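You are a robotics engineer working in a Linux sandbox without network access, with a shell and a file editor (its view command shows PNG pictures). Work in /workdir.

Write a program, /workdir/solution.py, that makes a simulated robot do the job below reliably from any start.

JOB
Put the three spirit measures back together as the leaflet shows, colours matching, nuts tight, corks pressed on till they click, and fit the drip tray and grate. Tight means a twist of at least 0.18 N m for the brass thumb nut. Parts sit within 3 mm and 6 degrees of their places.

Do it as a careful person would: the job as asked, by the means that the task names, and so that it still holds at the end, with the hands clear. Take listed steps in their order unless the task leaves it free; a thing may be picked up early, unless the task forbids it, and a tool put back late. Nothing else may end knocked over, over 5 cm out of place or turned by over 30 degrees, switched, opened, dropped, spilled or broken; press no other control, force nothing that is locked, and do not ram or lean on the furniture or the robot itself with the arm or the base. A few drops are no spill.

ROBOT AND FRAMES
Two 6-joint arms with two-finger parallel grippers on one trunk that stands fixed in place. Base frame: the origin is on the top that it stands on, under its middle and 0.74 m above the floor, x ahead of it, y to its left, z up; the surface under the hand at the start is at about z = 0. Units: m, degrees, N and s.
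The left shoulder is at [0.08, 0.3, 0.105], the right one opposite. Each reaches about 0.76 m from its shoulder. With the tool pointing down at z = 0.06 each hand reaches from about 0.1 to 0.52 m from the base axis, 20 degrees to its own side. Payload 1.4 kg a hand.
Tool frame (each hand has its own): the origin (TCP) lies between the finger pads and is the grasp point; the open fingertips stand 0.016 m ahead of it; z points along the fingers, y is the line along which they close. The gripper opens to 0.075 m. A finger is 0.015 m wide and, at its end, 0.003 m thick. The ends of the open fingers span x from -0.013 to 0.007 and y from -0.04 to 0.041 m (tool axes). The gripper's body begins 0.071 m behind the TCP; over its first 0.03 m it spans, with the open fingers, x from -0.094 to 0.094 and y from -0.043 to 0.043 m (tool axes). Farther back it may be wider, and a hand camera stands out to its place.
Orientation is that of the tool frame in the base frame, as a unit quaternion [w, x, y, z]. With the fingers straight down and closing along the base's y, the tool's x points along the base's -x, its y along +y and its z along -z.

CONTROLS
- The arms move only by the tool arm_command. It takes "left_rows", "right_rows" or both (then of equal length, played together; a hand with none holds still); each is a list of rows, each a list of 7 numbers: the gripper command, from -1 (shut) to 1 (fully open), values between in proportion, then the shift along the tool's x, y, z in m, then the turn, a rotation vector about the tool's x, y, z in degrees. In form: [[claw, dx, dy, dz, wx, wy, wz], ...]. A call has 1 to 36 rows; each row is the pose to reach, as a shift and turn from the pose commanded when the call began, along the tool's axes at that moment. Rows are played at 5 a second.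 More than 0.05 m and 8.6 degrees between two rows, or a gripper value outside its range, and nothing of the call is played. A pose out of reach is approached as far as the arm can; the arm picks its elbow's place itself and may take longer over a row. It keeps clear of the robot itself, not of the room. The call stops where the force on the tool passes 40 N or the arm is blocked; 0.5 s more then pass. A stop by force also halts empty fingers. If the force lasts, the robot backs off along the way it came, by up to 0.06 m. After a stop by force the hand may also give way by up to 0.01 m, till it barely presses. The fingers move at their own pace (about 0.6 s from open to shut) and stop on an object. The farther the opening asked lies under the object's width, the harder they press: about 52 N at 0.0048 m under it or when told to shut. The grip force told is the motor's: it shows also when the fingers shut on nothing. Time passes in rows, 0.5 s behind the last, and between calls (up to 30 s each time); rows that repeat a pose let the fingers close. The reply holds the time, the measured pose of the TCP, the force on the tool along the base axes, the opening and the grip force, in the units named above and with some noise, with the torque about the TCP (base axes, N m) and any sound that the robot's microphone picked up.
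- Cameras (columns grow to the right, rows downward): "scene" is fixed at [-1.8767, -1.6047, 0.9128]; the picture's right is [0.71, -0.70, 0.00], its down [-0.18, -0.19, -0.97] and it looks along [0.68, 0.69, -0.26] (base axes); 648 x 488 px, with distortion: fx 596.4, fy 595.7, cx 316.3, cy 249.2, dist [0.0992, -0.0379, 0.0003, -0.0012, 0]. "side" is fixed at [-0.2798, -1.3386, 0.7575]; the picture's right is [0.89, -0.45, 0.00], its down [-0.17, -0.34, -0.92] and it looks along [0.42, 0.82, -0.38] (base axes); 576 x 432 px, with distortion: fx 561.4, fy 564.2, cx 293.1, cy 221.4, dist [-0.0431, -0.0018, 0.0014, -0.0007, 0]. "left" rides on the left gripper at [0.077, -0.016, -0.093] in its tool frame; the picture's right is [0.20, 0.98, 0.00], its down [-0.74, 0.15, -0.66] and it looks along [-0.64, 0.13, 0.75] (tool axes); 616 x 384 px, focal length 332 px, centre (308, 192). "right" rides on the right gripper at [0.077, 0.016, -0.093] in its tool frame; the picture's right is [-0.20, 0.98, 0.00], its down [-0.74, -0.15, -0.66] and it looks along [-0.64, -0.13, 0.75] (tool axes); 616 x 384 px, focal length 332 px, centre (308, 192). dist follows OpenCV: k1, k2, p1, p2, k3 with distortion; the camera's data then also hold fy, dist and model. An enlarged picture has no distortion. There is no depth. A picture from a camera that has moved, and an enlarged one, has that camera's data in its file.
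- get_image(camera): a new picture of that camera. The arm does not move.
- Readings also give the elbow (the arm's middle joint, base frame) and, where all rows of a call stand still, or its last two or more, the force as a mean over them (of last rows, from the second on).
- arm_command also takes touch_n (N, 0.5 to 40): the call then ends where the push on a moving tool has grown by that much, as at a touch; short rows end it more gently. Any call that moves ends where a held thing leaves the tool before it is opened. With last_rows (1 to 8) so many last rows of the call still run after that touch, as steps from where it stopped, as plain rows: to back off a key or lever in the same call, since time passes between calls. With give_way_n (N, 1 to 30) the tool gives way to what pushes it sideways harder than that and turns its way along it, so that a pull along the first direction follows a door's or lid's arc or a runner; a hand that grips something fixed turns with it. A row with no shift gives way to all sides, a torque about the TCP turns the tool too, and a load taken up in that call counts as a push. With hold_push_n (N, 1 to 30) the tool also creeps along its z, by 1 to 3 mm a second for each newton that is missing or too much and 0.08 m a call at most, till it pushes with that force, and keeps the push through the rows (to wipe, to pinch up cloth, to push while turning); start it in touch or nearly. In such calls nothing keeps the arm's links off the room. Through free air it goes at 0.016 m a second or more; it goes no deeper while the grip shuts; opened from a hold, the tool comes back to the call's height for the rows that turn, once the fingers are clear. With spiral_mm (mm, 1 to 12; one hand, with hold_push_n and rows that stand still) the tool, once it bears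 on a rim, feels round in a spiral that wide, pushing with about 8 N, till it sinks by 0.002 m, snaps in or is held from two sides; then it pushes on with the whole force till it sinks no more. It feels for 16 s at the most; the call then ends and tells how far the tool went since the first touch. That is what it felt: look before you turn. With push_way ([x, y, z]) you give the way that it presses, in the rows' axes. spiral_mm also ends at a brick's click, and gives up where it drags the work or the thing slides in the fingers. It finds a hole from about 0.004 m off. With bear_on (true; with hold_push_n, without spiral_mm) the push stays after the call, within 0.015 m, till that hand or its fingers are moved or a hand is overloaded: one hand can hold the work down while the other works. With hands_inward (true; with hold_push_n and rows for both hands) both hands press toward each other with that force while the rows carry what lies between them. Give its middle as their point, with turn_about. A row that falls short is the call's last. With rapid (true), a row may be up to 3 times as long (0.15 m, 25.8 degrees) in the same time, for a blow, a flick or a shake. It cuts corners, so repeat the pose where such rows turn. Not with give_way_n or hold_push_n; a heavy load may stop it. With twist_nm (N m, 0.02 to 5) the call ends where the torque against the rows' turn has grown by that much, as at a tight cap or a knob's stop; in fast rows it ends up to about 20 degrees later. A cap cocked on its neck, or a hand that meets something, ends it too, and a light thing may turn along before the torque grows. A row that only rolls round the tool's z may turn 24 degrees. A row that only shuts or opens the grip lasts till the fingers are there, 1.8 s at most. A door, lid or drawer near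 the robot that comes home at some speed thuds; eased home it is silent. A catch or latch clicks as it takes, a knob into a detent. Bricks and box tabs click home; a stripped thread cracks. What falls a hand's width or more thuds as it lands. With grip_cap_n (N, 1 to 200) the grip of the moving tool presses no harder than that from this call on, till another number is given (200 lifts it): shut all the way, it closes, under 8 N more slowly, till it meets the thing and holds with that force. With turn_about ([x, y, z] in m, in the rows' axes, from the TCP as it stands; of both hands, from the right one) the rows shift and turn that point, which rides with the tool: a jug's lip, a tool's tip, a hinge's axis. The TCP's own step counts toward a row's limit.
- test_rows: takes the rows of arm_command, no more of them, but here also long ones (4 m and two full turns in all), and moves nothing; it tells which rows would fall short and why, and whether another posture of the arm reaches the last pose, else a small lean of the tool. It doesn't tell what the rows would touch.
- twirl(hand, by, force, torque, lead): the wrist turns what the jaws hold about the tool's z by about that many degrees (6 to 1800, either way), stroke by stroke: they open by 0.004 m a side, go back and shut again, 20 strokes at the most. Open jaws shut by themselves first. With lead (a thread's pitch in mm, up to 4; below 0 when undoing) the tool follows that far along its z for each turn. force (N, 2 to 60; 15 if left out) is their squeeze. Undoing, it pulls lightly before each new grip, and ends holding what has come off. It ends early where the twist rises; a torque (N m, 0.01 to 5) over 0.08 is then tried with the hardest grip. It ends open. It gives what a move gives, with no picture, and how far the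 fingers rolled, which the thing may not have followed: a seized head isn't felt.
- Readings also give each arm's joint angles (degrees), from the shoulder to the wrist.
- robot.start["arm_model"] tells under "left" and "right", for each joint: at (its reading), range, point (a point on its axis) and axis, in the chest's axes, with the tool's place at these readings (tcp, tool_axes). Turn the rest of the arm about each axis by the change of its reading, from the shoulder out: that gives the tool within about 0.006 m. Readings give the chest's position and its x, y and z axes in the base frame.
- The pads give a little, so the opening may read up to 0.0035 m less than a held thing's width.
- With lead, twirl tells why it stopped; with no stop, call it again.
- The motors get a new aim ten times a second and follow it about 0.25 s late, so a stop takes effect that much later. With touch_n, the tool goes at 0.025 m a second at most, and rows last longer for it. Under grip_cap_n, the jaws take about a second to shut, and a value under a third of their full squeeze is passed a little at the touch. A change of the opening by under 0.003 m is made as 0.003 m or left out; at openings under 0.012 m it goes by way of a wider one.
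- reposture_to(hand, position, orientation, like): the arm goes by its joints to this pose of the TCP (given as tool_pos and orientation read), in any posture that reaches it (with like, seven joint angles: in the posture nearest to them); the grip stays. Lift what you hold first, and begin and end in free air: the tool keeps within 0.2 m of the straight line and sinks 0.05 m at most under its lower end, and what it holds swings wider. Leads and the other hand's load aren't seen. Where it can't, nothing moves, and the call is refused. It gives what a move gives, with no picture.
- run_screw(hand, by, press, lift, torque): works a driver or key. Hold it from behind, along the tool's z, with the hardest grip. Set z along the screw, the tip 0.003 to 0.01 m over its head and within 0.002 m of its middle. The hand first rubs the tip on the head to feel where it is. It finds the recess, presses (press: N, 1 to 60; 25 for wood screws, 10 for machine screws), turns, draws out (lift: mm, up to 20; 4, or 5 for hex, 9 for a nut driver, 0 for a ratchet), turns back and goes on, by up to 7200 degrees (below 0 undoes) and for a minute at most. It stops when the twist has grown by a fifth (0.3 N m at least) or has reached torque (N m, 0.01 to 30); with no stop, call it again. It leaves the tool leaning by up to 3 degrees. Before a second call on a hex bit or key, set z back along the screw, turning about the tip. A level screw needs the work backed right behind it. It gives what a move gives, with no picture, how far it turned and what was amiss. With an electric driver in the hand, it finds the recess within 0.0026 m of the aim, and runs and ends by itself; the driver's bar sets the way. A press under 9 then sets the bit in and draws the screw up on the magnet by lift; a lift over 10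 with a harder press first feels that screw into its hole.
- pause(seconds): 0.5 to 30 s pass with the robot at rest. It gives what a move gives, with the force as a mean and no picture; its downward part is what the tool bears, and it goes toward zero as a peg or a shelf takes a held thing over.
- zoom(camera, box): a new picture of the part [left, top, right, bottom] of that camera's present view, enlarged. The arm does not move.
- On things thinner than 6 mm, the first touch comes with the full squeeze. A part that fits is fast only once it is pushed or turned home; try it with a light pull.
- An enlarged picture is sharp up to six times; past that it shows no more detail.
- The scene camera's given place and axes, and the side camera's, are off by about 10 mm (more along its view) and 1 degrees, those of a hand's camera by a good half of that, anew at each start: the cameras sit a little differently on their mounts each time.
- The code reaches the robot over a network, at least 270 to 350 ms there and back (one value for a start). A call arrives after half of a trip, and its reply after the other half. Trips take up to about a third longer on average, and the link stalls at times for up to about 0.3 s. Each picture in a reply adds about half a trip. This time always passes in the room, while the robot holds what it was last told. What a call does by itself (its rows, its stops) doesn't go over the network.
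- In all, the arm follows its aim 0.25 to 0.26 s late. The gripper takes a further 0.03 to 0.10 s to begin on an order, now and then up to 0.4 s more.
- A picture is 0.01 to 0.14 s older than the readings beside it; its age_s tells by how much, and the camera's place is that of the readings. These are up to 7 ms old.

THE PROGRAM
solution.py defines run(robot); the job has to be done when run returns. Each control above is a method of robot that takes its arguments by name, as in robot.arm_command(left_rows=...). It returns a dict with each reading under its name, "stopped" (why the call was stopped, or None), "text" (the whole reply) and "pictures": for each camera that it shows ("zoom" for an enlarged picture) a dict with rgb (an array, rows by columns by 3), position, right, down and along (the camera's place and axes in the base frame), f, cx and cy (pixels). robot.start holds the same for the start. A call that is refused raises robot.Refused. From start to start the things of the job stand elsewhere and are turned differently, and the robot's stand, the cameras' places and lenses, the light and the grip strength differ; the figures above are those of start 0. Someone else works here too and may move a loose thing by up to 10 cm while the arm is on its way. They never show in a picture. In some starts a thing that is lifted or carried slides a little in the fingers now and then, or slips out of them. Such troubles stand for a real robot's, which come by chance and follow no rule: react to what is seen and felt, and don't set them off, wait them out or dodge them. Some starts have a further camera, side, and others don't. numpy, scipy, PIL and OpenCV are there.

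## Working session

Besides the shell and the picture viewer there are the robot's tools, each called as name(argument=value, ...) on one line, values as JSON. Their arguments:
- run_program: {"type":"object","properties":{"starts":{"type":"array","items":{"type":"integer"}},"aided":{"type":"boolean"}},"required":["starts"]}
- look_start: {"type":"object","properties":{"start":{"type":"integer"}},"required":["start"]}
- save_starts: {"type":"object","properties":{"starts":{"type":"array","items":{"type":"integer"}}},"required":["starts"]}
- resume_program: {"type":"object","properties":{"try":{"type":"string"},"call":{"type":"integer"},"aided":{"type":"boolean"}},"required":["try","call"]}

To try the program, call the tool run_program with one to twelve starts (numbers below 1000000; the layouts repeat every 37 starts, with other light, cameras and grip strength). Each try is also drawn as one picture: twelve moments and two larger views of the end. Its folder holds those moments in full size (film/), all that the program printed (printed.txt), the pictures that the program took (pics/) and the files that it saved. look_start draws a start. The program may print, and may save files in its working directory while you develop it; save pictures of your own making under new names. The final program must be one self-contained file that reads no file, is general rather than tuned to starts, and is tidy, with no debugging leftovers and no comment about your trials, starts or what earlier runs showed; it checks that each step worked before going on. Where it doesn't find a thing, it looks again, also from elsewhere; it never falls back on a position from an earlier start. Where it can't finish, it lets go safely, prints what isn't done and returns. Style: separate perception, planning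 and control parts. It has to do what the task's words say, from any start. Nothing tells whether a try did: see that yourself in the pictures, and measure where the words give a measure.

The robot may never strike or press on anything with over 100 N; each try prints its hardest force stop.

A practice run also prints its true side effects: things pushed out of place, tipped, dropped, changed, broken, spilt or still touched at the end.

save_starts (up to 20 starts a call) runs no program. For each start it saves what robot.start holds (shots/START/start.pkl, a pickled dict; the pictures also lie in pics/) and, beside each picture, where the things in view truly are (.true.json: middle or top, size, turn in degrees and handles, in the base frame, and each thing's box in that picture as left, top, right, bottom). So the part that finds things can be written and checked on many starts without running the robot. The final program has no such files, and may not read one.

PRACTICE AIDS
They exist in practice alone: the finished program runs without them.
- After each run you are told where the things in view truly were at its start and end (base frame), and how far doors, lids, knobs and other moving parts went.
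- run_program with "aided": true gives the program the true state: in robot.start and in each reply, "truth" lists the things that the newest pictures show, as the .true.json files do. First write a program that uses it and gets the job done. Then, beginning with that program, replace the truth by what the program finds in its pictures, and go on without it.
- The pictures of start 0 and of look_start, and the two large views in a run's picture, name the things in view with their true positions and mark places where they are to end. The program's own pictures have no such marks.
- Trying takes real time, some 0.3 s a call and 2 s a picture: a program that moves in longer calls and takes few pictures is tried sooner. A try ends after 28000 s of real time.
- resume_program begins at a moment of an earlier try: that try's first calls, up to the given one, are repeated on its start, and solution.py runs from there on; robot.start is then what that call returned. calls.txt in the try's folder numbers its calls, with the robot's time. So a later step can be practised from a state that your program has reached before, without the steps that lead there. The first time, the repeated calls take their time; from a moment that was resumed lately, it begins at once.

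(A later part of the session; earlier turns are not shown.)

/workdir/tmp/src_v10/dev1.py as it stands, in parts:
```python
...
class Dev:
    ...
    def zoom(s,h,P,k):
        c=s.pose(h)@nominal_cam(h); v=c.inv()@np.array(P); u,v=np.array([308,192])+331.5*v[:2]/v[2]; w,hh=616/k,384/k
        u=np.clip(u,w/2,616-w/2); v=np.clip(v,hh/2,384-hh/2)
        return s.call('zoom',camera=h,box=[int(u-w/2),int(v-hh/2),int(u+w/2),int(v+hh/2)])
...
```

View /workdir/tmp/m.png

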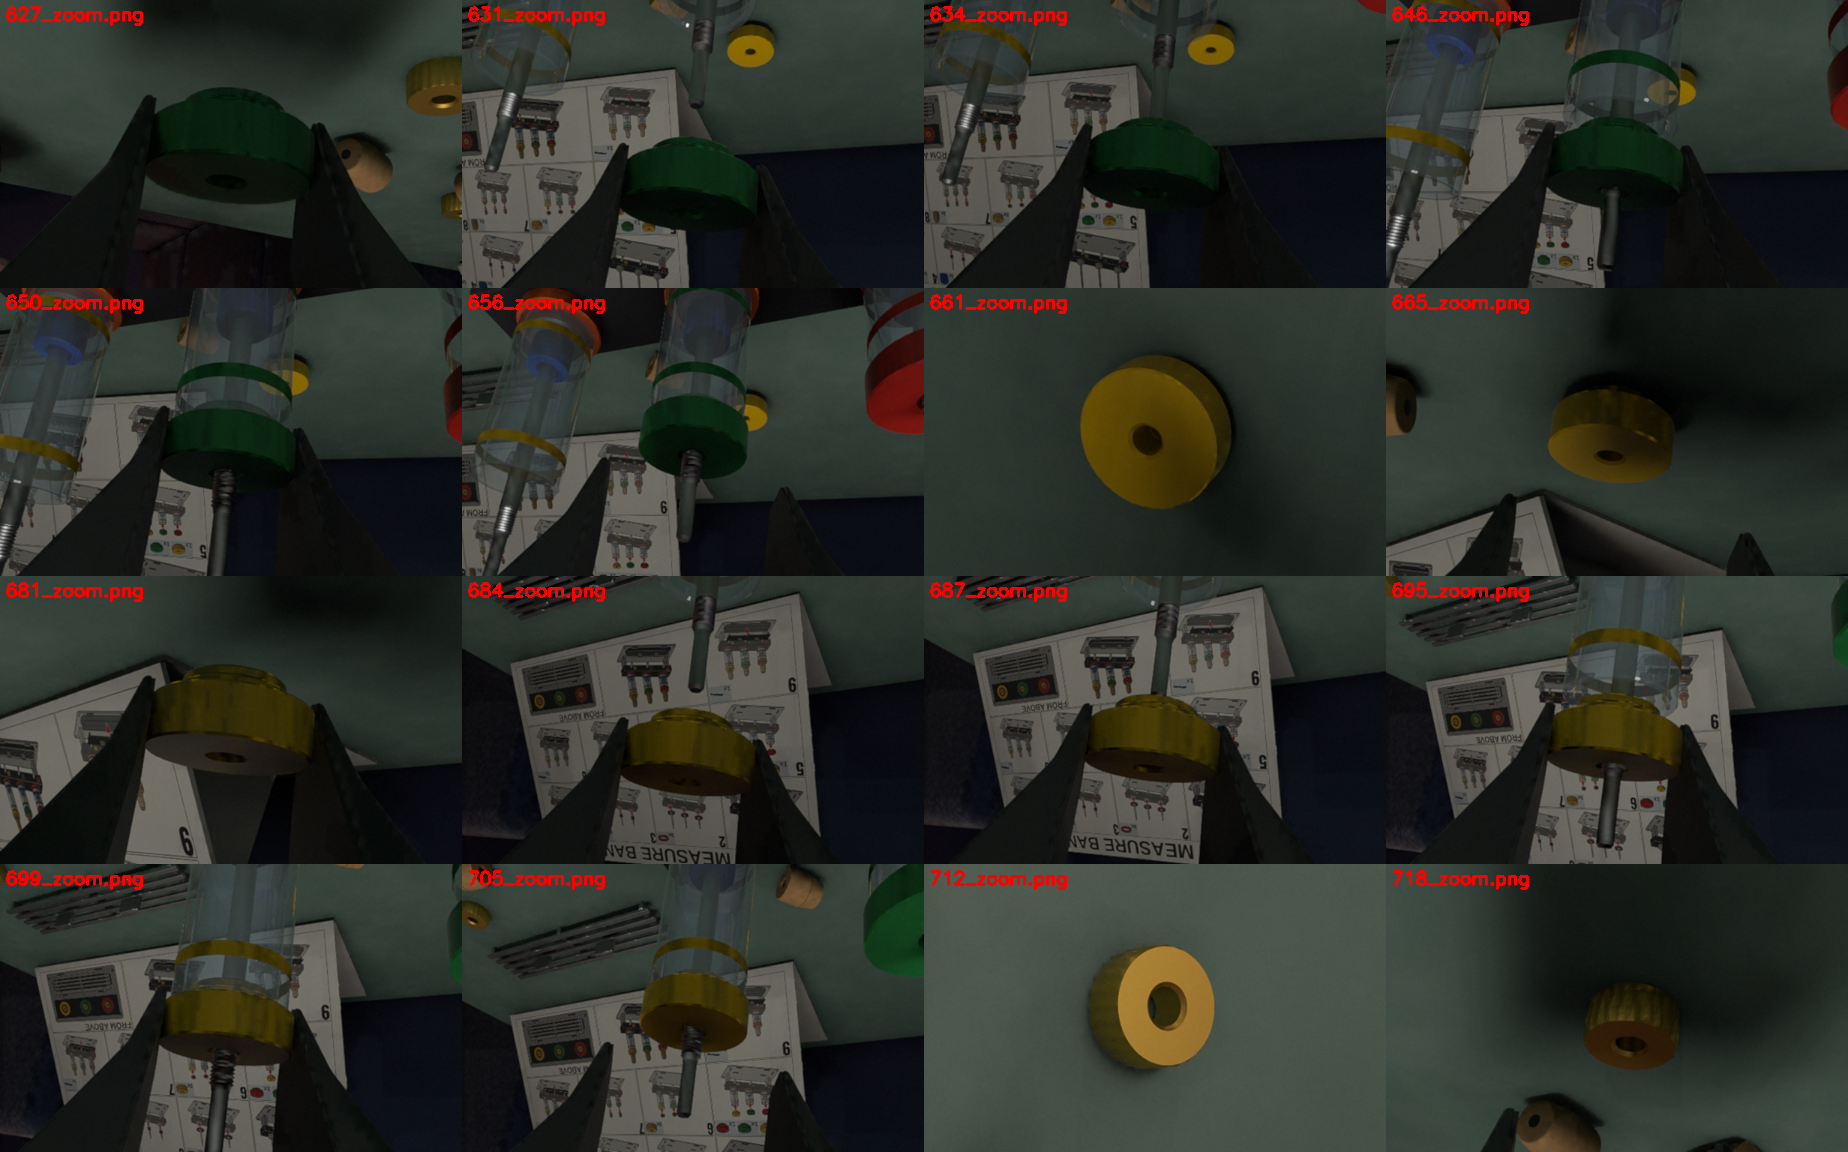

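```bash
cd /workdir; sed -n 1,400p src/find.py
```

```text
# ---------------------------------------------------------------- perception: finding things on the table
# A tint is log(red / green) and log(blue / green); pictures carry it as the difference from the table's.

GREY = np.array([0.17, 0.11])
HUES = {'red': (-19, 15), 'orange': (-49, -19), 'tan': (-67, -49), 'yellow': (-105, -67),
        'green': (-165, -125), 'blue': (105, 155)}
BAND_TINTS = {'red': unit([1.1, 0.0]), 'green': unit([-0.56, -0.42]), 'yellow': unit([0.37, -0.97])}
OPAQUE = [RING, FLOAT, NUT, CORK, *HEADS.values()]
RESTING = np.array([0.01, 0.01, 0.004, 0.015, 0.015, 0.25])      # how far a part may lie from where it was spotted
ASTRAY = np.array([0.012, 0.012, 0.01, 0.035, 0.035, 0.25])      # and seem to lie, as a far-reaching arm sags
LONG_RESTING = np.array([0.008, 0.012, 0.004, 0.012, 0.03, 0.04])   # the same for a long part, along its own axes
LONG_LEFT = np.array([0.005, 0.008, 0.004, 0.02, 0.1, 0.025])       # and from the place where it was left


def tint_of(rgb):
    tone = np.log(cv2.GaussianBlur(np.asarray(rgb, np.float32), (0, 0), 1.0) + 5)
    return tone[..., 0:3:2] - tone[..., 1:2]


def table_tint(rgb):
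    """The commonest greenish tint of a picture."""
    tints, middle = tint_of(rgb).reshape(-1, 2), np.array([-0.14, -0.12], np.float32)
    for radius in (0.12, 0.09, 0.06):
        middle = np.median(tints[np.linalg.norm(tints - middle, axis=1) < radius], axis=0)
    return middle


def bare_mask(picture):
    return (np.linalg.norm(picture.tint, axis=2) < 0.085) & (picture.blocked == 0)


def has_colour(tints, colour):
    red, blue = np.moveaxis(tints - GREY, -1, 0)
    hue, (low, high) = np.degrees(np.arctan2(blue, red)), HUES[colour]
    return (hue > low) & (hue <= high) & (np.hypot(red, blue) > (0.33 if colour == 'green' else 0.2))


def disc(radius):
    return cv2.getStructuringElement(cv2.MORPH_ELLIPSE, (2 * radius + 1, 2 * radius + 1))


class Part:
    """A part as it was seen; the larger 'trust', the better the sighting; 'sure' after a close look."""

    def __init__(self, kind, pose, trust=1.0):
        self.kind, self.pose, self.trust, self.sure = kind, pose, trust, False

    @property
    def middle(self):
        return self.pose @ self.kind.middle

    @property
    def length(self):
        """The direction of a long part; zero for a round one."""
        return self.pose.R[:, 1] * (not self.kind.round)

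    @property
    def upright(self):
        return abs(self.pose.R[2, 2]) > 0.7

    def at_rest(self):
        """The same part in the nearest way of resting on a level top."""
        rest = max(self.kind.rests, key=lambda rest: -abs(rest.R[2, 2] - self.pose.R[2, 2]))
        if not self.upright:
            yaw = heading_of(self.pose.R[:, 2])
        else:
            yaw = 0.0 if self.kind.round else heading_of(self.pose.R[:, 0])
        R = about(2, yaw) @ rest.R
        return Part(self.kind, Pose(self.middle - R @ self.kind.middle, R), self.trust)


def relatives(kind):
    """The kinds that this one may be mistaken for from afar."""
    if kind in TUBES.values():
        return list(TUBES.values())
    return [other for other in OPAQUE + [TRAY, GRATE] if other.colour == kind.colour]


def within_reach(point):
    return 0.06 < min(np.linalg.norm((point - base)[:2]) for base in ARM_BASE.values()) < 0.72


def turned_about(pose, pivot, degrees):
    return [pose.nudged(np.r_[0, 0, 0, 0, 0, np.radians(turn)], pivot) for turn in degrees]


def resting(rest, point, yaw=0.0):
    return Pose((point[0], point[1], 0), about(2, yaw)) @ rest


def resting_at(picture, pixel, kind, rest, yaw=0.0):
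    """The pose of a part on the table whose middle shows at that pixel."""
    return resting(rest, picture.on_level(pixel, (rest @ kind.middle)[2]), yaw)


def ways_to_rest(kind, step=np.pi / 6):
    """Each rest with the yaws that look different."""
    lying = [(rest, np.arange(0, 2 * np.pi, step) if abs(rest.R[2, 2]) < 0.5 else [0.0]) for rest in kind.rests]
    return [(rest, yaw) for rest, yaws in lying for yaw in yaws]


def tints_at(picture, points):
    """The tints at those of the points that show."""
    pixels = picture.project(points)
    return picture.sample(picture.tint, pixels[None])[0][picture.shows(pixels)]


def band_share(picture, kind, pose):
    """From 0 to 1: how clearly the near side of a tube shows bands of its colour in their places."""
    around = heading_of(pose.inv() @ picture.camera.p) + np.linspace(-1.0, 1.0, 11)
    ring = np.c_[np.cos(around), np.sin(around), 0 * around] * kind.half_size[0]
    shares = []
    for z in (np.mean(BAND), kind.height - np.mean(BAND)):
        band, below, above = (tints_at(picture, pose @ (ring + (z + dz) * UP)) for dz in (0, -0.008, 0.008))
        if min(len(band), len(below), len(above)) > 2:
            contrast = np.median(band, axis=0) - np.median(np.vstack([below, above]), axis=0)
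            shares.append(np.clip((3 * contrast @ BAND_TINTS[kind.colour] - 2 * np.linalg.norm(contrast)) / 0.06, 0, 1))
    return np.mean(shares) if shares else 0.0


def colour_share(picture, kind, pose):
    """From 0 to 1: how much of an opaque part shows its colour."""
    tints = tints_at(picture, pose @ (kind.middle + (kind.hull - kind.middle) * (0.8, 0.8, 0.5)))
    return min(1.0, has_colour(tints, kind.colour).mean() / 0.6) if len(tints) else 0.0


def outline_mask(picture, kind, pose, grow=0.0):
    """The pixels that a part covers, when it is grown on all sides."""
    pixels = picture.project(pose @ (kind.hull + grow * unit(kind.hull - kind.middle) + grow * np.sign(kind.hull) * (not kind.round)))
    mask = np.zeros_like(picture.blocked)
    cv2.fillConvexPoly(mask, cv2.convexHull(pixels.clip(-2e4, 2e4).round().astype(np.int32)), 1)
    return (mask > 0) & (picture.blocked == 0)


def lies_free(picture, kind, pose):
    """From 0 to 1: whether there is table round the part, and whether that shows through it if it is a tube."""
    inside, off_table = outline_mask(picture, kind, pose), np.linalg.norm(picture.tint, axis=2)
    rim = outline_mask(picture, kind, pose, 0.012) & ~outline_mask(picture, kind, pose, 0.004)
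    if not inside.any() or not rim.any():
        return 0.0
    clear = np.mean(off_table[inside] < 0.1)
    filling = clear - 0.2 if kind in TUBES.values() else 1.0 if kind is GRATE and pose.R[2, 2] < 0.7 else 0.7 - clear
    return np.clip(min(np.mean(off_table[rim] < 0.085) - 0.5, filling) / 0.3, 0, 1)


def likeness(picture, kind, fit):
    """From 0 to 1: how well the fitted part agrees with the picture in edges and in colour."""
    if fit.count < 12:
        return 0.0
    if not kind.round:
        return fit.support
    return fit.support * (0.5 + 0.5 * (band_share if kind in TUBES.values() else colour_share)(picture, kind, fit.pose))


def fit_part(picture, kind, pose, reach, spread=RESTING, turns=(0,), others=()):
    """The part near that pose; it is sought in one picture and then fitted to the others as well."""
    middle = pose @ kind.middle
    fit = fit_shape([picture, *others], kind.shape, pose, spread, middle, reach, turned_about(pose, middle, turns), 0.0012)
    return Part(kind, fit.pose, likeness(picture, kind, fit))


def seek_round(picture, kind, pose):
    """The round part near that pose, even if the camera is some way from where it is taken to be."""
    fit = seek_shape([picture], kind.shape, pose, ASTRAY, pose @ kind.middle, 0.03)
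    return Part(kind, fit.pose, likeness(picture, kind, fit))


def seek_long(pictures, kind, pose, spread, reach=0.025):
    """The long part near that pose; it is sought in the first picture and then fitted to them all."""
    axes = np.kron(np.eye(2), about(2, heading_of(pose.R[:, 1]) - np.pi / 2))
    fit = seek_shape(pictures, kind.shape, pose, axes @ covariance_of(spread) @ axes.T, pose @ kind.middle, reach)
    lengthwise = fit.pose.R[:, 1]
    ends_shown = min(1.0, 0.0007 ** 2 * lengthwise @ fit.information[:3, :3] @ lengthwise)
    return Part(kind, fit.pose, likeness(pictures[0], kind, fit) * ends_shown)


def identify(picture, part, kinds):
    """Of those kinds, the one that explains a close picture of a spotted part best, with its pose."""
    def attempts(kind, rest):
        if not kind.round:
            poses = [resting(rest, part.middle, heading_of(part.length) + turn) for turn in (np.pi / 2, -np.pi / 2)]
            return [seek_long([picture], kind, pose, LONG_RESTING) for pose in poses[:1 if rest is kind.rests[0] else 2]]
        lying = abs(rest.R[2, 2]) < 0.5
        return [fit_part(picture, kind, resting(rest, part.middle, yaw), 0.02 + kind.height / 4, turns=range(-40, 41, 10) if lying else (0,))
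                for yaw in np.arange(4 if lying else 1) * np.pi / 2]

    options = [option for kind in kinds for option in attempts(kind, kind.rests[kind is CORK])]
    if max(option.trust for option in options) < 0.72:
        options += [option for kind in kinds for rest in kind.rests if rest is not kind.rests[kind is CORK]
                    for option in attempts(kind, rest)]
    return max(options, key=lambda option: option.trust).at_rest()


def seek_over(picture, kind, goal, highest):
    """The round part that has been left at its goal, or hangs over it, up to so high and perhaps askew."""
    options = []
    for height in np.arange(0, highest, 0.012):
        level = goal.raised(height)
        middle = level @ kind.middle
        askew = [level.nudged(np.r_[0, 0, 0, tilt * np.cos(way), tilt * np.sin(way), 0], middle)
                 for tilt in (0.2, 0.4) for way in np.arange(8) * np.pi / 4]
        for starts in ([level], askew):
            fit = fit_shape([picture], kind.shape, level, [0.003, 0.003, 0.01, 0.2, 0.2, 0.05], middle, 0.008, starts, 0.0012)
            options.append(Part(kind, fit.pose, likeness(picture, kind, fit)))
    return max(options, key=lambda part: part.trust)


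def opaque_parts(picture):
    """The coloured parts that lie free in the picture, told apart by hue and outline."""
    bare, found = bare_mask(picture), []
    for colour in HUES:
        mask = cv2.morphologyEx(has_colour(picture.tint, colour).astype(np.uint8), cv2.MORPH_OPEN, disc(1))
        for contour in cv2.findContours(mask, cv2.RETR_EXTERNAL, cv2.CHAIN_APPROX_NONE)[0]:
            outline = cv2.convexHull(contour)[:, 0].astype(np.float32)
            moments = cv2.moments(outline)
            if moments['m00'] < 40:
                continue
            pixel = np.array([moments['m10'], moments['m01']]) / moments['m00']
            outward = unit(contour[:, 0] - pixel)
            around = contour[:, 0] + 5 * outward
            if picture.ray(pixel)[2] > -0.3 or picture.shows(around).mean() < 0.8:
                continue
            if picture.sample(bare.astype(np.uint8), around[None]).mean() < 0.4:
                continue
            options = []
            for kind in (kind for kind in OPAQUE if kind.colour == colour):
                for rest, yaw in ways_to_rest(kind):
                    pose = resting_at(picture, pixel, kind, rest, yaw)
                    model = cv2.convexHull(picture.project(pose @ kind.hull).astype(np.float32))
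                    shared = cv2.intersectConvexConvex(outline, model)[0]
                    overlap = shared / (moments['m00'] + cv2.contourArea(model) - shared)
                    usual = rest is kind.rests[kind is CORK]
                    options.append(Part(kind, pose, overlap - 0.08 * (not usual)))
            found.append(max(options, key=lambda part: part.trust))
    return [part for part in found if part.trust > 0.62 and within_reach(part.middle)]


def tube_parts(picture, kinds, toppled):
    """The tubes of those kinds in the picture: fine lines on the table that fit a tube's outline and bands."""
    detail = np.linalg.norm(cv2.GaussianBlur(picture.tone, (0, 0), 0.6) - cv2.GaussianBlur(picture.tone, (0, 0), 2.5), axis=2)
    solid = ((np.linalg.norm(picture.tint, axis=2) > 0.1) | (picture.blocked > 0)).astype(np.uint8)
    free = cv2.dilate(cv2.morphologyEx(solid, cv2.MORPH_OPEN, disc(4)), disc(5)) == 0
    if not free.any():
        return []
    size = 0.012 * picture.f / picture.camera.p[2]
    lines = cv2.GaussianBlur(np.minimum(detail - np.median(detail[free]), 0.04) * free, (0, 0), size)
    v, u = np.nonzero((lines == cv2.dilate(lines, disc(int(size)))) & (lines > 0.004))
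    found = []
    for pixel in np.c_[u, v][np.argsort(-lines[v, u])][:8]:
        if picture.ray(pixel)[2] < -0.4 and within_reach(picture.on_level(pixel, 0.03)):
            options = [fit_part(picture, kind, resting_at(picture, pixel, kind, Pose()), 0.025) for kind in kinds]
            options += [fit_part(picture, kind, resting_at(picture, pixel, kind, kind.rests[1], yaw), 0.03, turns=range(-25, 26, 10))
                        for kind in kinds if toppled for yaw in np.arange(3) * np.pi / 3]
            found.append(max(options, key=lambda part: part.trust))
            found[-1].trust *= lies_free(picture, found[-1].kind, found[-1].pose)
    return [part for part in found if part.trust > 0.2]


class Ground:
    """The table from above, put together from pictures: where it was seen bare, and where only covered."""

    def __init__(self, frame, low, high, step):
        self.frame, self.low, self.step = frame, np.array(low), step
        x, y = np.meshgrid(np.arange(low[0], high[0], step), np.arange(low[1], high[1], step), indexing='ij')
        self.points = frame @ np.stack([x, y, 0 * x], axis=-1)
        self.bare, self.grey = np.zeros((2,) + x.shape, bool)

    def take_in(self, pictures):
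        for picture in pictures:
            pixels = picture.project(self.points)
            shown, tint = picture.shows(pixels), picture.sample(picture.tint, pixels)
            self.bare |= shown & (np.linalg.norm(tint, axis=2) < 0.085)
            self.grey |= shown & (np.linalg.norm(tint - GREY, axis=2) < 0.14)
        self.grey &= ~self.bare

    def cells(self, points):
        index = np.round(((self.frame.inv() @ points)[..., :2] - self.low) / self.step).astype(int)
        return tuple(np.moveaxis(np.clip(index, 0, np.subtract(self.bare.shape, 1)), -1, 0))

    def near(self, point, radius):
        return np.linalg.norm(self.points[..., :2] - point[:2], axis=2) < radius

    def slabs(self, half_size, count, border=0.006):
        """The likeliest poses of a rectangle that is grey inside its border and has bare table round it, the best first."""
        margin = int((np.hypot(*half_size) + 0.03) / self.step)
        x, y = np.mgrid[-margin:margin + 1, -margin:margin + 1] * self.step
        grey, bare = self.grey.astype(np.float32), self.bare.astype(np.float32)
        yaws, scores = np.radians(np.arange(0, 180, 4)), []
        for yaw in yaws:
            out = np.maximum(np.abs(x * np.cos(yaw) + y * np.sin(yaw)) - half_size[0],
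                             np.abs(y * np.cos(yaw) - x * np.sin(yaw)) - half_size[1])
            inside, rim = ((mask / mask.sum()).astype(np.float32) for mask in (out < -border, (out > 0.004) & (out < 0.022)))
            scores.append(np.minimum(cv2.filter2D(grey - bare, -1, inside), cv2.filter2D(bare - grey, -1, rim) + 0.15))
        best, poses = np.max(scores, axis=0), []
        for base in ARM_BASE.values():
            best[self.near(base, 0.09)] = -1
        while len(poses) < count and best.max() > 0.3:
            cell = np.unravel_index(best.argmax(), best.shape)
            poses.append(Pose(self.points[cell], about(2, yaws[np.argmax([score[cell] for score in scores])])))
            best[self.near(self.points[cell], 0.1)] = -1
        return poses


def clearest(pictures, points, count):
    """The pictures that show the points best."""
    def merit(picture):
        return picture.shows(picture.project(points)).mean() - 0.5 * np.linalg.norm(picture.camera.p - points.mean(0))
    return sorted(pictures, key=merit, reverse=True)[:count]


def ground_of(pictures, level=0.0):
    ground = Ground(Pose(level * UP), (-0.3, -0.85), (0.85, 0.85), 0.005)
    ground.take_in(pictures)
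    return ground


def find_station(pictures):
    """How well the station fits one hand's pictures, and its pose in them."""
    middle, half = np.add(PLATE_LOW, PLATE_HIGH) / 2 * (1, 1, 0), np.subtract(PLATE_HIGH, PLATE_LOW)[:2] / 2
    shape, found = base_shape(), [(0.0, None)]
    for slab in ground_of(pictures).slabs(half, 2):
        for pose in turned_about(slab @ Pose(-middle), slab.p, (0, 180)):
            for picture in clearest(pictures, pose @ shape.rows[::20, :3], 2):
                fit = fit_shape([picture], shape, pose, [0.03, 0.03, 0.02, 0.06, 0.06, 0.3], reach=0.04, blur=0.006,
                                starts=turned_about(pose, slab.p, range(-20, 21, 4)))
                found.append((fit.support * min(1, fit.count / 400), fit.pose))
    return max(found, key=lambda pair: pair[0])


def long_parts(pictures, toppled):
    """The tray and the grate, as far as the pictures show them. Those given as toppled are also sought on their edges."""
    def best(picture, options):
        part = max(options, key=lambda part: part.trust)
        part.trust *= picture.shows(picture.project(part.pose @ part.kind.cells)).mean() * lies_free(picture, part.kind, part.pose)
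        return part

    found = []
    for slab in ground_of(pictures).slabs((0.025, 0.108), 4):
        for picture in clearest(pictures, slab @ (TRAY.cells * (1.3, 1.1, 1)), 2):
            found.append(best(picture, [fit_part(picture, kind, slab, 0.02, turns=range(-8, 9, 2)) for kind in (TRAY, GRATE)]))
    for kind, picture in itertools.product(toppled, pictures):
        for slab in ground_of([picture], kind.half_size[0]).slabs((0.025, 0.108), 2, 0.022):
            poses = [resting(kind.rests[1], slab.p, heading_of(slab.R[:, 0]) + turn) for turn in (0, np.pi)]
            found.append(best(picture, [seek_long([picture], kind, pose, LONG_RESTING * (1, 2, 1, 1, 1, 2), 0.03) for pose in poses]))
    return [part for part in found if part.trust > 0.45]


class Room:
    """What stands on and behind the table besides the job's things, as a field of distances.

    Whatever hides the table is taken to rise steeply from its front edge; behind the table stands the wall."""

    STEP, STEEPNESS, LOW_THING = 0.01, 3.3, 0.03

    def __init__(self, station):
        self.ground = Ground(station, (-0.9, -1.1), (0.7, 1.2), self.STEP)
        self.known, self.height, self.field = np.zeros_like(self.ground.bare), None, None
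        self.known[self.ground.cells(station @ np.mgrid[-0.1:0.09:0.02, -0.14:0.15:0.02, 0:1].reshape(3, -1).T)] = True

    def take_in(self, pictures, parts):
        ground = self.ground
        ground.take_in(pictures)
        for part in parts:
            self.known[ground.cells(part.pose @ part.kind.cells)] = True
        clear = ndimage.binary_opening(ground.bare, disc(1)) | ndimage.binary_dilation(self.known, disc(3))
        for point in (np.zeros(3), *ARM_BASE.values()):
            clear |= ground.near(point, 0.13)
        row = np.arange(len(clear))[:, None]
        last_clear = np.maximum.accumulate(np.where(clear, row, -1), axis=0)
        height = np.where(last_clear < 0, 0, (row - last_clear) * self.STEP * self.STEEPNESS)
        self.height = np.maximum(ndimage.grey_opening(height, size=(1, 6)), height.clip(None, self.LOW_THING))
        back = last_clear[-1]
        self.height[int(np.median(back[back > np.percentile(back, 90) - 8])):] = 1
        free = (np.arange(70) + 0.5) * self.STEP > self.height[..., None]
        self.field = ((ndimage.distance_transform_edt(free) - 0.7) * self.STEP).astype(np.float32)

    def distance(self, points):
        cells = (self.ground.frame.inv() @ points - (*self.ground.low, self.STEP / 2)) / self.STEP
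        return ndimage.map_coordinates(self.field, np.moveaxis(cells, -1, 0), order=1, mode='nearest')
```

```bash
cd /workdir; python3 - <<'E'
import cv2,numpy as np,glob
fs=[f for f in sorted(glob.glob('runs/039_start103/pics/*zoom.png')) if 719<=int(f.split('/')[-1].split('_')[0])<=800][:9]
fs+=[f for f in sorted(glob.glob('runs/039_start37/pics/*zoom.png')) if 800<=int(f.split('/')[-1].split('_')[0])<=900][:7]
ims=[cv2.putText(cv2.resize(cv2.imread(f),(462,288)),f.split('/')[1][4:]+' '+f.split('/')[-1],(5,20),0,.6,(0,0,255),2) for f in fs[:16]]
while len(ims)%4: ims.append(ims[0]*0)
cv2.imwrite('tmp/m.png',np.vstack([np.hstack(ims[i:i+4]) for i in range(0,len(ims),4)]))
E
ls runs/039_start38/pics | tr '\n' ' '; cat runs/039_start38/pics/056_right.json 2>/dev/null | head -c 900; cat src/track.py
```

```text
000_left.json 000_left.png 000_right.json 000_right.png 000_scene.json 000_scene.png 000_side.json 000_side.png 010_zoom.json 010_zoom.png 015_left.json 015_left.png 018_left.json 018_left.png 022_left.json 022_left.png 026_left.json 026_left.png 030_left.json 030_left.png 033_left.json 033_left.png 037_left.json 037_left.png 042_zoom.json 042_zoom.png 047_right.json 047_right.png 050_right.json 050_right.png 054_right.json 054_right.png 058_right.json 058_right.png 062_right.json 062_right.png 065_right.json 065_right.png 069_right.json 069_right.png 

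# ---------------------------------------------------------------- perception: fitting shapes to pictures

SLACK = 0.0003              # a solid does not hide what lies this little under its skin
EDGE_CONTRAST = 0.05        # change of log colour per pixel that counts as half an edge


class Shape:
    """Edge samples of a rigid thing, and the solids that may hide them."""

    def __init__(self):
        self.rows = np.zeros((0, 8))    # point, tangent, signed radius of a rounded edge, weight
        self.boxes = []                 # low corner, high corner
        self.posts = []                 # x, y, radius, bottom, top

    def _add(self, points, tangents, radius, weight):
        ones = np.ones((len(points), 1))
        self.rows = np.vstack([self.rows, np.hstack([points, tangents * ones, radius * ones, weight * ones])])

    def line(self, a, b, radius=0.0, step=0.003, weight=1.0, taper=0.0):
        a, b = np.array(a, float), np.array(b, float)
        n = max(2, round(np.linalg.norm(b - a) / step))
        share = (np.arange(n)[:, None] + 0.5) / n
        for side in (1, -1) if radius else (0,):
            self._add(a + share * (b - a), unit(b - a), side * (radius + taper * share), weight)

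    def outline(self, corners, **options):
        for a, b in zip(corners, np.roll(corners, 1, axis=0)):
            self.line(a, b, **options)

    def circle(self, radius, z, x=0.0, y=0.0, step=0.002, weight=1.0):
        t = np.linspace(0, 2 * np.pi, max(12, round(2 * np.pi * radius / step)), endpoint=False)
        self._add(np.c_[x + radius * np.cos(t), y + radius * np.sin(t), z + 0 * t],
                  np.c_[-np.sin(t), np.cos(t), 0 * t], 0.0, weight)

    def cylinder(self, radius, bottom, top, x=0.0, y=0.0, step=0.002, rims=(1, 1), weight=1.0):
        self.line((x, y, bottom), (x, y, top), radius, step, weight)
        for z, rim in zip((bottom, top), rims):
            if rim:
                self.circle(radius, z, x, y, step, weight * rim)
        self.posts.append((x, y, radius, bottom, top))

    def turned(self, profile, rings, step=0.0012):
        """A round body from its outer profile of (radius, z), with rings of (radius, z, weight) that show on it."""
        for (r0, z0), (r1, z1) in zip(profile, profile[1:]):
            if z1 - z0 > 2 * step:
                self.line((0, 0, z0), (0, 0, z1), r0, step, taper=r1 - r0)
            slices = 1 + int(abs(r1 - r0) / 0.0007) if z1 > z0 else 0
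            for a, b in zip(np.arange(slices) / max(slices, 1), np.arange(1, slices + 1) / max(slices, 1)):
                radius = min(r0 + (r1 - r0) * a, r0 + (r1 - r0) * b)
                self.posts.append((0, 0, radius, z0 + (z1 - z0) * a - SLACK * (a > 0), z0 + (z1 - z0) * b + SLACK * (b < 1)))
        for radius, z, weight in rings:
            self.circle(radius, z, step=step, weight=weight)
        return self

    def box(self, low, high, rounding=0.0, step=0.003, weight=1.0):
        ends = np.array([np.add(low, rounding), np.subtract(high, rounding)])
        for axis in range(3):
            if weight and ends[1, axis] - ends[0, axis] > step:
                for i, j in ((0, 0), (0, 1), (1, 0), (1, 1)):
                    a = np.empty(3)
                    a[axis], a[axis - 1], a[axis - 2] = ends[0, axis], ends[i, axis - 1], ends[j, axis - 2]
                    b = a.copy()
                    b[axis] = ends[1, axis]
                    self.line(a, b, rounding, step, weight)
        self.boxes.append((np.add(low, 0.3 * rounding), np.subtract(high, 0.3 * rounding)))

    def include(self, other, at, weight=1.0):
        rows = other.rows.copy()
        rows[:, :3] += at
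        rows[:, 7] *= weight
        self.rows = np.vstack([self.rows, rows[rows[:, 7] > 0]])
        self.boxes += [(low + at, high + at) for low, high in other.boxes]
        self.posts += [(x + at[0], y + at[1], r, z0 + at[2], z1 + at[2]) for x, y, r, z0, z1 in other.posts]

    def edges(self, eye):
        """Where the samples lie as seen from the eye: rounded edges move out to their silhouette."""
        points, tangents, radius = self.rows[:, :3], self.rows[:, 3:6], self.rows[:, 6:7]
        across = np.cross(tangents, points - eye)
        distance = np.linalg.norm(across, axis=1, keepdims=True) + 1e-9
        sine = np.clip(radius / distance, -0.9, 0.9)
        across /= distance
        return points + radius * (across * np.sqrt(1 - sine ** 2) + np.cross(tangents, across) * sine)

    def hides(self, points, eye):
        """Which of the points the solids hide from the eye."""
        ray = eye - points
        ray[np.abs(ray) < 1e-9] = 1e-9
        hidden = np.zeros(len(points), bool)
        for low, high in self.boxes:
            t0, t1 = (low + SLACK - points) / ray, (high - SLACK - points) / ray
            hidden |= np.minimum(t0, t1).max(1).clip(0) < np.maximum(t0, t1).min(1).clip(None, 1)
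        flat = (ray[:, :2] ** 2).sum(1)
        for x, y, radius, bottom, top in self.posts:
            rel = points[:, :2] - (x, y)
            middle = -(rel * ray[:, :2]).sum(1) / flat
            half = np.sqrt(np.maximum(middle ** 2 - ((rel ** 2).sum(1) - (radius - SLACK) ** 2) / flat, 0))
            t0, t1 = (bottom + SLACK - points[:, 2]) / ray[:, 2], (top - SLACK - points[:, 2]) / ray[:, 2]
            hidden |= (np.maximum(middle - half, np.minimum(t0, t1)).clip(0)
                       < np.minimum(middle + half, np.maximum(t0, t1)).clip(None, 1))
        return hidden


class Picture:
    """One picture with its lens; 'camera' is the camera's pose in whichever frame the caller works in."""

    def __init__(self, data, camera):
        self.rgb = np.asarray(data['rgb'])[:, :, :3]
        self.f, self.centre = data['f'], np.array([data['cx'], data['cy']]) - 0.5
        self.size = np.array(self.rgb.shape[1::-1])
        self.camera, self.maps = camera, {}
        self.blocked = np.zeros(self.rgb.shape[:2], np.uint8)
        self.tone = np.log(cv2.GaussianBlur(self.rgb.astype(np.float32), (0, 0), 0.7) + 20)

    def project(self, points):
        local = self.camera.inv() @ points
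        depth = np.maximum(local[..., 2:], 1e-3)
        return self.centre + self.f * local[..., :2] / depth

    def ray(self, pixels):
        xy = (np.asarray(pixels, float) - self.centre) / self.f
        return np.concatenate([xy, np.ones(xy.shape[:-1] + (1,))], axis=-1) @ self.camera.R.T

    def on_level(self, pixels, z):
        ray = self.ray(pixels)
        return self.camera.p + ray * ((z - self.camera.p[2]) / ray[..., 2:])

    def shows(self, pixels, border=3):
        """Which of the pixels lie in the picture and clear of the hand."""
        inside = ((pixels >= border) & (pixels <= self.size - 1 - border)).all(-1)
        u, v = np.clip(pixels, 0, self.size - 1).round().astype(int).T
        return inside & (self.blocked[v, u].T == 0)

    def block(self, points, grow=0.0):
        """Marks the outline of a convex body, given by its corners, as hidden."""
        local = self.camera.inv() @ points
        local = local[local[:, 2] > 0.005]
        if len(local) > 2:
            pixels = np.clip(self.centre + self.f * local[:, :2] / local[:, 2:], -2e4, 2e4)
            hull = cv2.convexHull(pixels.round().astype(np.int32))
            cv2.fillConvexPoly(self.blocked, hull, 1)
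            cv2.polylines(self.blocked, [hull], True, 1, 3 + round(2 * grow * self.f / local[:, 2].mean()))

    def block_balls(self, centres, radii, within):
        """Marks those of the balls as hidden that are nearer than 'within'."""
        for centre, radius in zip(self.camera.inv() @ centres, radii):
            if 0.02 < centre[2] and np.linalg.norm(centre) < within:
                pixel = self.centre + self.f * centre[:2] / centre[2]
                cv2.circle(self.blocked, pixel.round().astype(int).tolist(), int(self.f * (radius + 0.001) / centre[2]), 1, -1)

    def without(self, *bodies, grow=0.0):
        """A copy in which these convex bodies count as hidden as well."""
        picture = copy.copy(self)
        picture.blocked = self.blocked.copy()
        for corners in bodies:
            picture.block(corners, grow)
        return picture

    def sample(self, image, pixels):
        pixels = pixels.astype(np.float32)
        return cv2.remap(image, pixels[..., 0], pixels[..., 1], cv2.INTER_LINEAR, borderMode=cv2.BORDER_REPLICATE)

    def edge_strength(self, pixels, normals, reach):
        """Contrast across each sample's edge at whole steps from -reach to reach along its normal."""
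        steps = np.arange(-reach - 1, reach + 2)[None, :, None]
        line = pixels[:, None] + steps * normals[:, None]
        along = normals[:, None, ::-1] * (1.3, -1.3)
        profile = sum(self.sample(self.tone, line + k * along) for k in (-1, 0, 1)) / 3
        strength = np.linalg.norm(profile[:, 2:] - profile[:, :-2], axis=2) / 2
        return strength * self.shows(line[:, 1:-1].reshape(-1, 2), 1).reshape(strength.shape)

    def edge_maps(self, scale):
        """At that scale, for eight directions, how much each pixel looks like an edge across that direction."""
        if scale not in self.maps:
            tone = cv2.resize(self.tone, None, fx=scale, fy=scale, interpolation=cv2.INTER_AREA)
            gx, gy = cv2.Sobel(tone, -1, 1, 0) / 8, cv2.Sobel(tone, -1, 0, 1) / 8
            xx, xy, yy = (gx * gx).sum(2), (gx * gy).sum(2), (gy * gy).sum(2)
            angles = np.arange(8, dtype=np.float32)[:, None, None] * np.float32(np.pi / 8)
            across = np.sqrt(np.abs(xx * np.cos(angles) ** 2 + xy * np.sin(2 * angles) + yy * np.sin(angles) ** 2))
            strength = np.maximum(across - np.roll(across, 4, axis=0), 0)
            self.maps[scale] = strength / (strength + EDGE_CONTRAST)
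        size = self.maps[scale].shape[:0:-1]
        clear = cv2.resize(self.blocked.astype(np.float32), size, interpolation=cv2.INTER_AREA) == 0
        return [cv2.GaussianBlur(np.where(clear, edges, np.float32(0.15)), (0, 0), 1.0) for edges in self.maps[scale]]

    def view_of(self, shape, pose):
        """The visible edge samples of a shape: indices, points, pixels and unit normals in the picture."""
        eye = pose.inv() @ self.camera.p
        local = shape.edges(eye)
        points = pose @ local
        pixels = self.project(points)
        index = np.flatnonzero(self.shows(pixels) & ((points - self.camera.p) @ self.camera.R[:, 2] > 0.02))
        index = index[~shape.hides(local[index], eye)]
        tangents = unit(self.project(points[index] + 1e-4 * shape.rows[index, 3:6] @ pose.R.T) - pixels[index])
        return index, points[index], pixels[index], tangents[:, ::-1] * (1, -1)


def best_shifts(picture, shape, poses, reach, covariance):
    """The poses, each moved across the view by up to reach (m) to where its edges fit the picture best; the best first.

    Along the line of sight they are put where the covariance of the place makes it likeliest."""
    shown = picture.view_of(shape, poses[0])[1]
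    local = picture.camera.inv() @ (shown.mean(0) if len(shown) else poses[0].p)
    depth = max(0.03, local[2])
    across = np.c_[np.eye(2), -local[:2] / depth] @ picture.camera.R.T
    to_space = covariance @ across.T @ np.linalg.inv(across @ covariance @ across.T)
    span = reach * picture.f / depth
    scale = 0.75 ** max(0, round(np.log(24 / span) / np.log(0.75)))
    k = int(span * scale) + 1
    grid = np.mgrid[-k:k + 1, -k:k + 1].reshape(2, -1).T
    shifts, liking = grid @ to_space.T * depth / picture.f / scale, 1 - 0.1 * (grid ** 2).sum(1) / k ** 2
    steps = (shifts @ picture.camera.R).T[:, :, None].astype(np.float32)
    maps = np.pad(picture.edge_maps(scale), ((0, 0), (1, 1), (1, 1)), constant_values=0.15)
    found = [(0.0, poses[0])]
    for pose in poses:
        index, points, _, normals = picture.view_of(shape, pose)
        if len(index) >= 8:
            x, y, z = (picture.camera.inv() @ points).T[:, None].astype(np.float32) + steps
            zoom = np.float32(scale * picture.f) / z.clip(0.01)
            u, v = ((along * zoom + np.float32((middle + 0.5) * scale + 1)).clip(0, size - 1).astype(np.int32)
                    for along, middle, size in zip((x, y), picture.centre, maps.shape[:0:-1]))
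            bins = np.round(np.arctan2(normals[:, 1], normals[:, 0]) * 8 / np.pi).astype(np.int32) % 8
            weights = shape.rows[index, 7].astype(np.float32)
            score = maps.take((bins * maps.shape[1] + v) * maps.shape[2] + u) @ weights * liking / (weights.sum() + 10)
            found.append((score.max(), pose.shifted(shifts[score.argmax()])))
    return [pose for _, pose in sorted(found, key=lambda pair: -pair[0])]


def match_edges(picture, shape, pose, blur):
    """Pairs each visible sample with the picture's likeliest edge within about 'blur' pixels."""
    index, points, pixels, normals = picture.view_of(shape, pose)
    if not len(index):
        return index, points, pixels, normals, np.zeros(0), np.zeros(0)
    reach = int(2.5 * blur) + 2
    strength = picture.edge_strength(pixels, normals, reach)
    before, here, after = strength[:, :-2], strength[:, 1:-1], strength[:, 2:]
    peak = (here >= before) & (here > after) & (before > 0) & (after > 0)
    offsets = np.arange(1 - reach, reach) + 0.5 * (before - after) / np.minimum(before + after - 2 * here, -1e-6)
    odds = peak * here ** 2 / (here ** 2 + EDGE_CONTRAST ** 2) * np.exp(-0.5 * (np.where(peak, offsets, 0) / blur) ** 2)
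    best = (np.arange(len(index)), odds.argmax(1))
    return index, points, pixels, normals, np.where(odds[best] > 0, offsets[best], 0), odds[best]


class Fit:
    """A fitted pose, what the pictures alone tell about it, and the share of the shape's edges that were found."""

    def __init__(self, pose, pivot, information, support, count):
        self.pose, self.pivot, self.information, self.support, self.count = pose, pivot, information, support, count


def covariance_of(spread):
    spread = np.asarray(spread, float)
    return spread if spread.ndim == 2 else np.diag(spread ** 2)


def fit_shape(pictures, shape, guess, spread, pivot=None, reach=0.003, starts=None, blur=0.0015):
    """Fits a shape's pose to pictures. The guess holds within 'spread' (six deviations or their covariance).

    It first seeks as far as 'reach' round the starts, or round the guess."""
    covariance = covariance_of(spread)
    pose = best_shifts(pictures[0], shape, starts or [guess], reach, covariance[:3, :3])[0]
    if reach > 0.015:
        pose = best_shifts(pictures[0], shape, [pose], reach / 3, covariance[:3, :3])[0]
    return refine(pictures, shape, pose, guess, covariance, guess.p if pivot is None else pivot, blur)


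def seek_shape(pictures, shape, guess, spread, pivot, reach):
    """Like fit_shape, for a shape that fits fairly well in wrong poses too: many poses within the spread compete."""
    covariance = covariance_of(spread)
    nudges = np.random.default_rng(0).multivariate_normal(np.zeros(6), covariance, 60) * np.linspace(0, 1.5, 60)[:, None]
    sight = unit(pivot - pictures[0].camera.p)
    starts = [guess.nudged(np.r_[sight * (x[:3] @ sight), x[3:]], pivot) for x in nudges]
    fits = [refine(pictures, shape, pose, guess, covariance, pivot, 0.0015)
            for pose in best_shifts(pictures[0], shape, starts, reach, covariance[:3, :3])[:8]]
    misses = np.array([fit.pose.offset_from(guess, pivot) for fit in fits])
    unlikely = (misses @ np.linalg.inv(covariance) * misses).sum(1)
    return fits[np.argmax([fit.support for fit in fits] - 0.003 * unlikely)]


def refine(pictures, shape, pose, guess, covariance, pivot, blur):
    """Draws the shape's edges from that pose onto those of the pictures, minding the guess and its covariance."""
    prior = np.linalg.inv(covariance)
    for share in (1, 1, 0.7, 0.5, 0.35, 0.25, 0.15, 0, 0, 0):
        information, pull, found, total, count = np.zeros((6, 6)), np.zeros(6), 0.0, 1e-9, 0
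        for picture in pictures:
            pixel = np.linalg.norm(pose @ shape.rows[:, :3].mean(0) - picture.camera.p) / picture.f
            width = max(share * blur / pixel, 0.00025 / pixel, 1.0)
            index, points, pixels, normals, offsets, odds = match_edges(picture, shape, pose, width)
            local = picture.camera.inv() @ points
            slope = np.c_[normals, -(normals * local[:, :2]).sum(1) / local[:, 2]] * picture.f / local[:, 2:]
            slope = slope @ picture.camera.R.T
            jacobian = np.c_[slope, np.cross(points - pivot, slope)]
            weight = odds * shape.rows[index, 7]
            information += jacobian.T @ (jacobian * weight[:, None]) / (2 * width) ** 2
            pull += jacobian.T @ (weight * offsets) / (2 * width) ** 2
            found, total, count = found + weight.sum(), total + shape.rows[index, 7].sum(), count + len(index)
        step = np.linalg.solve(information + prior, pull - prior @ pose.offset_from(guess, pivot))
        pose = pose.nudged(step, pivot)
    return Fit(pose, pivot, information, found / total, count)
```

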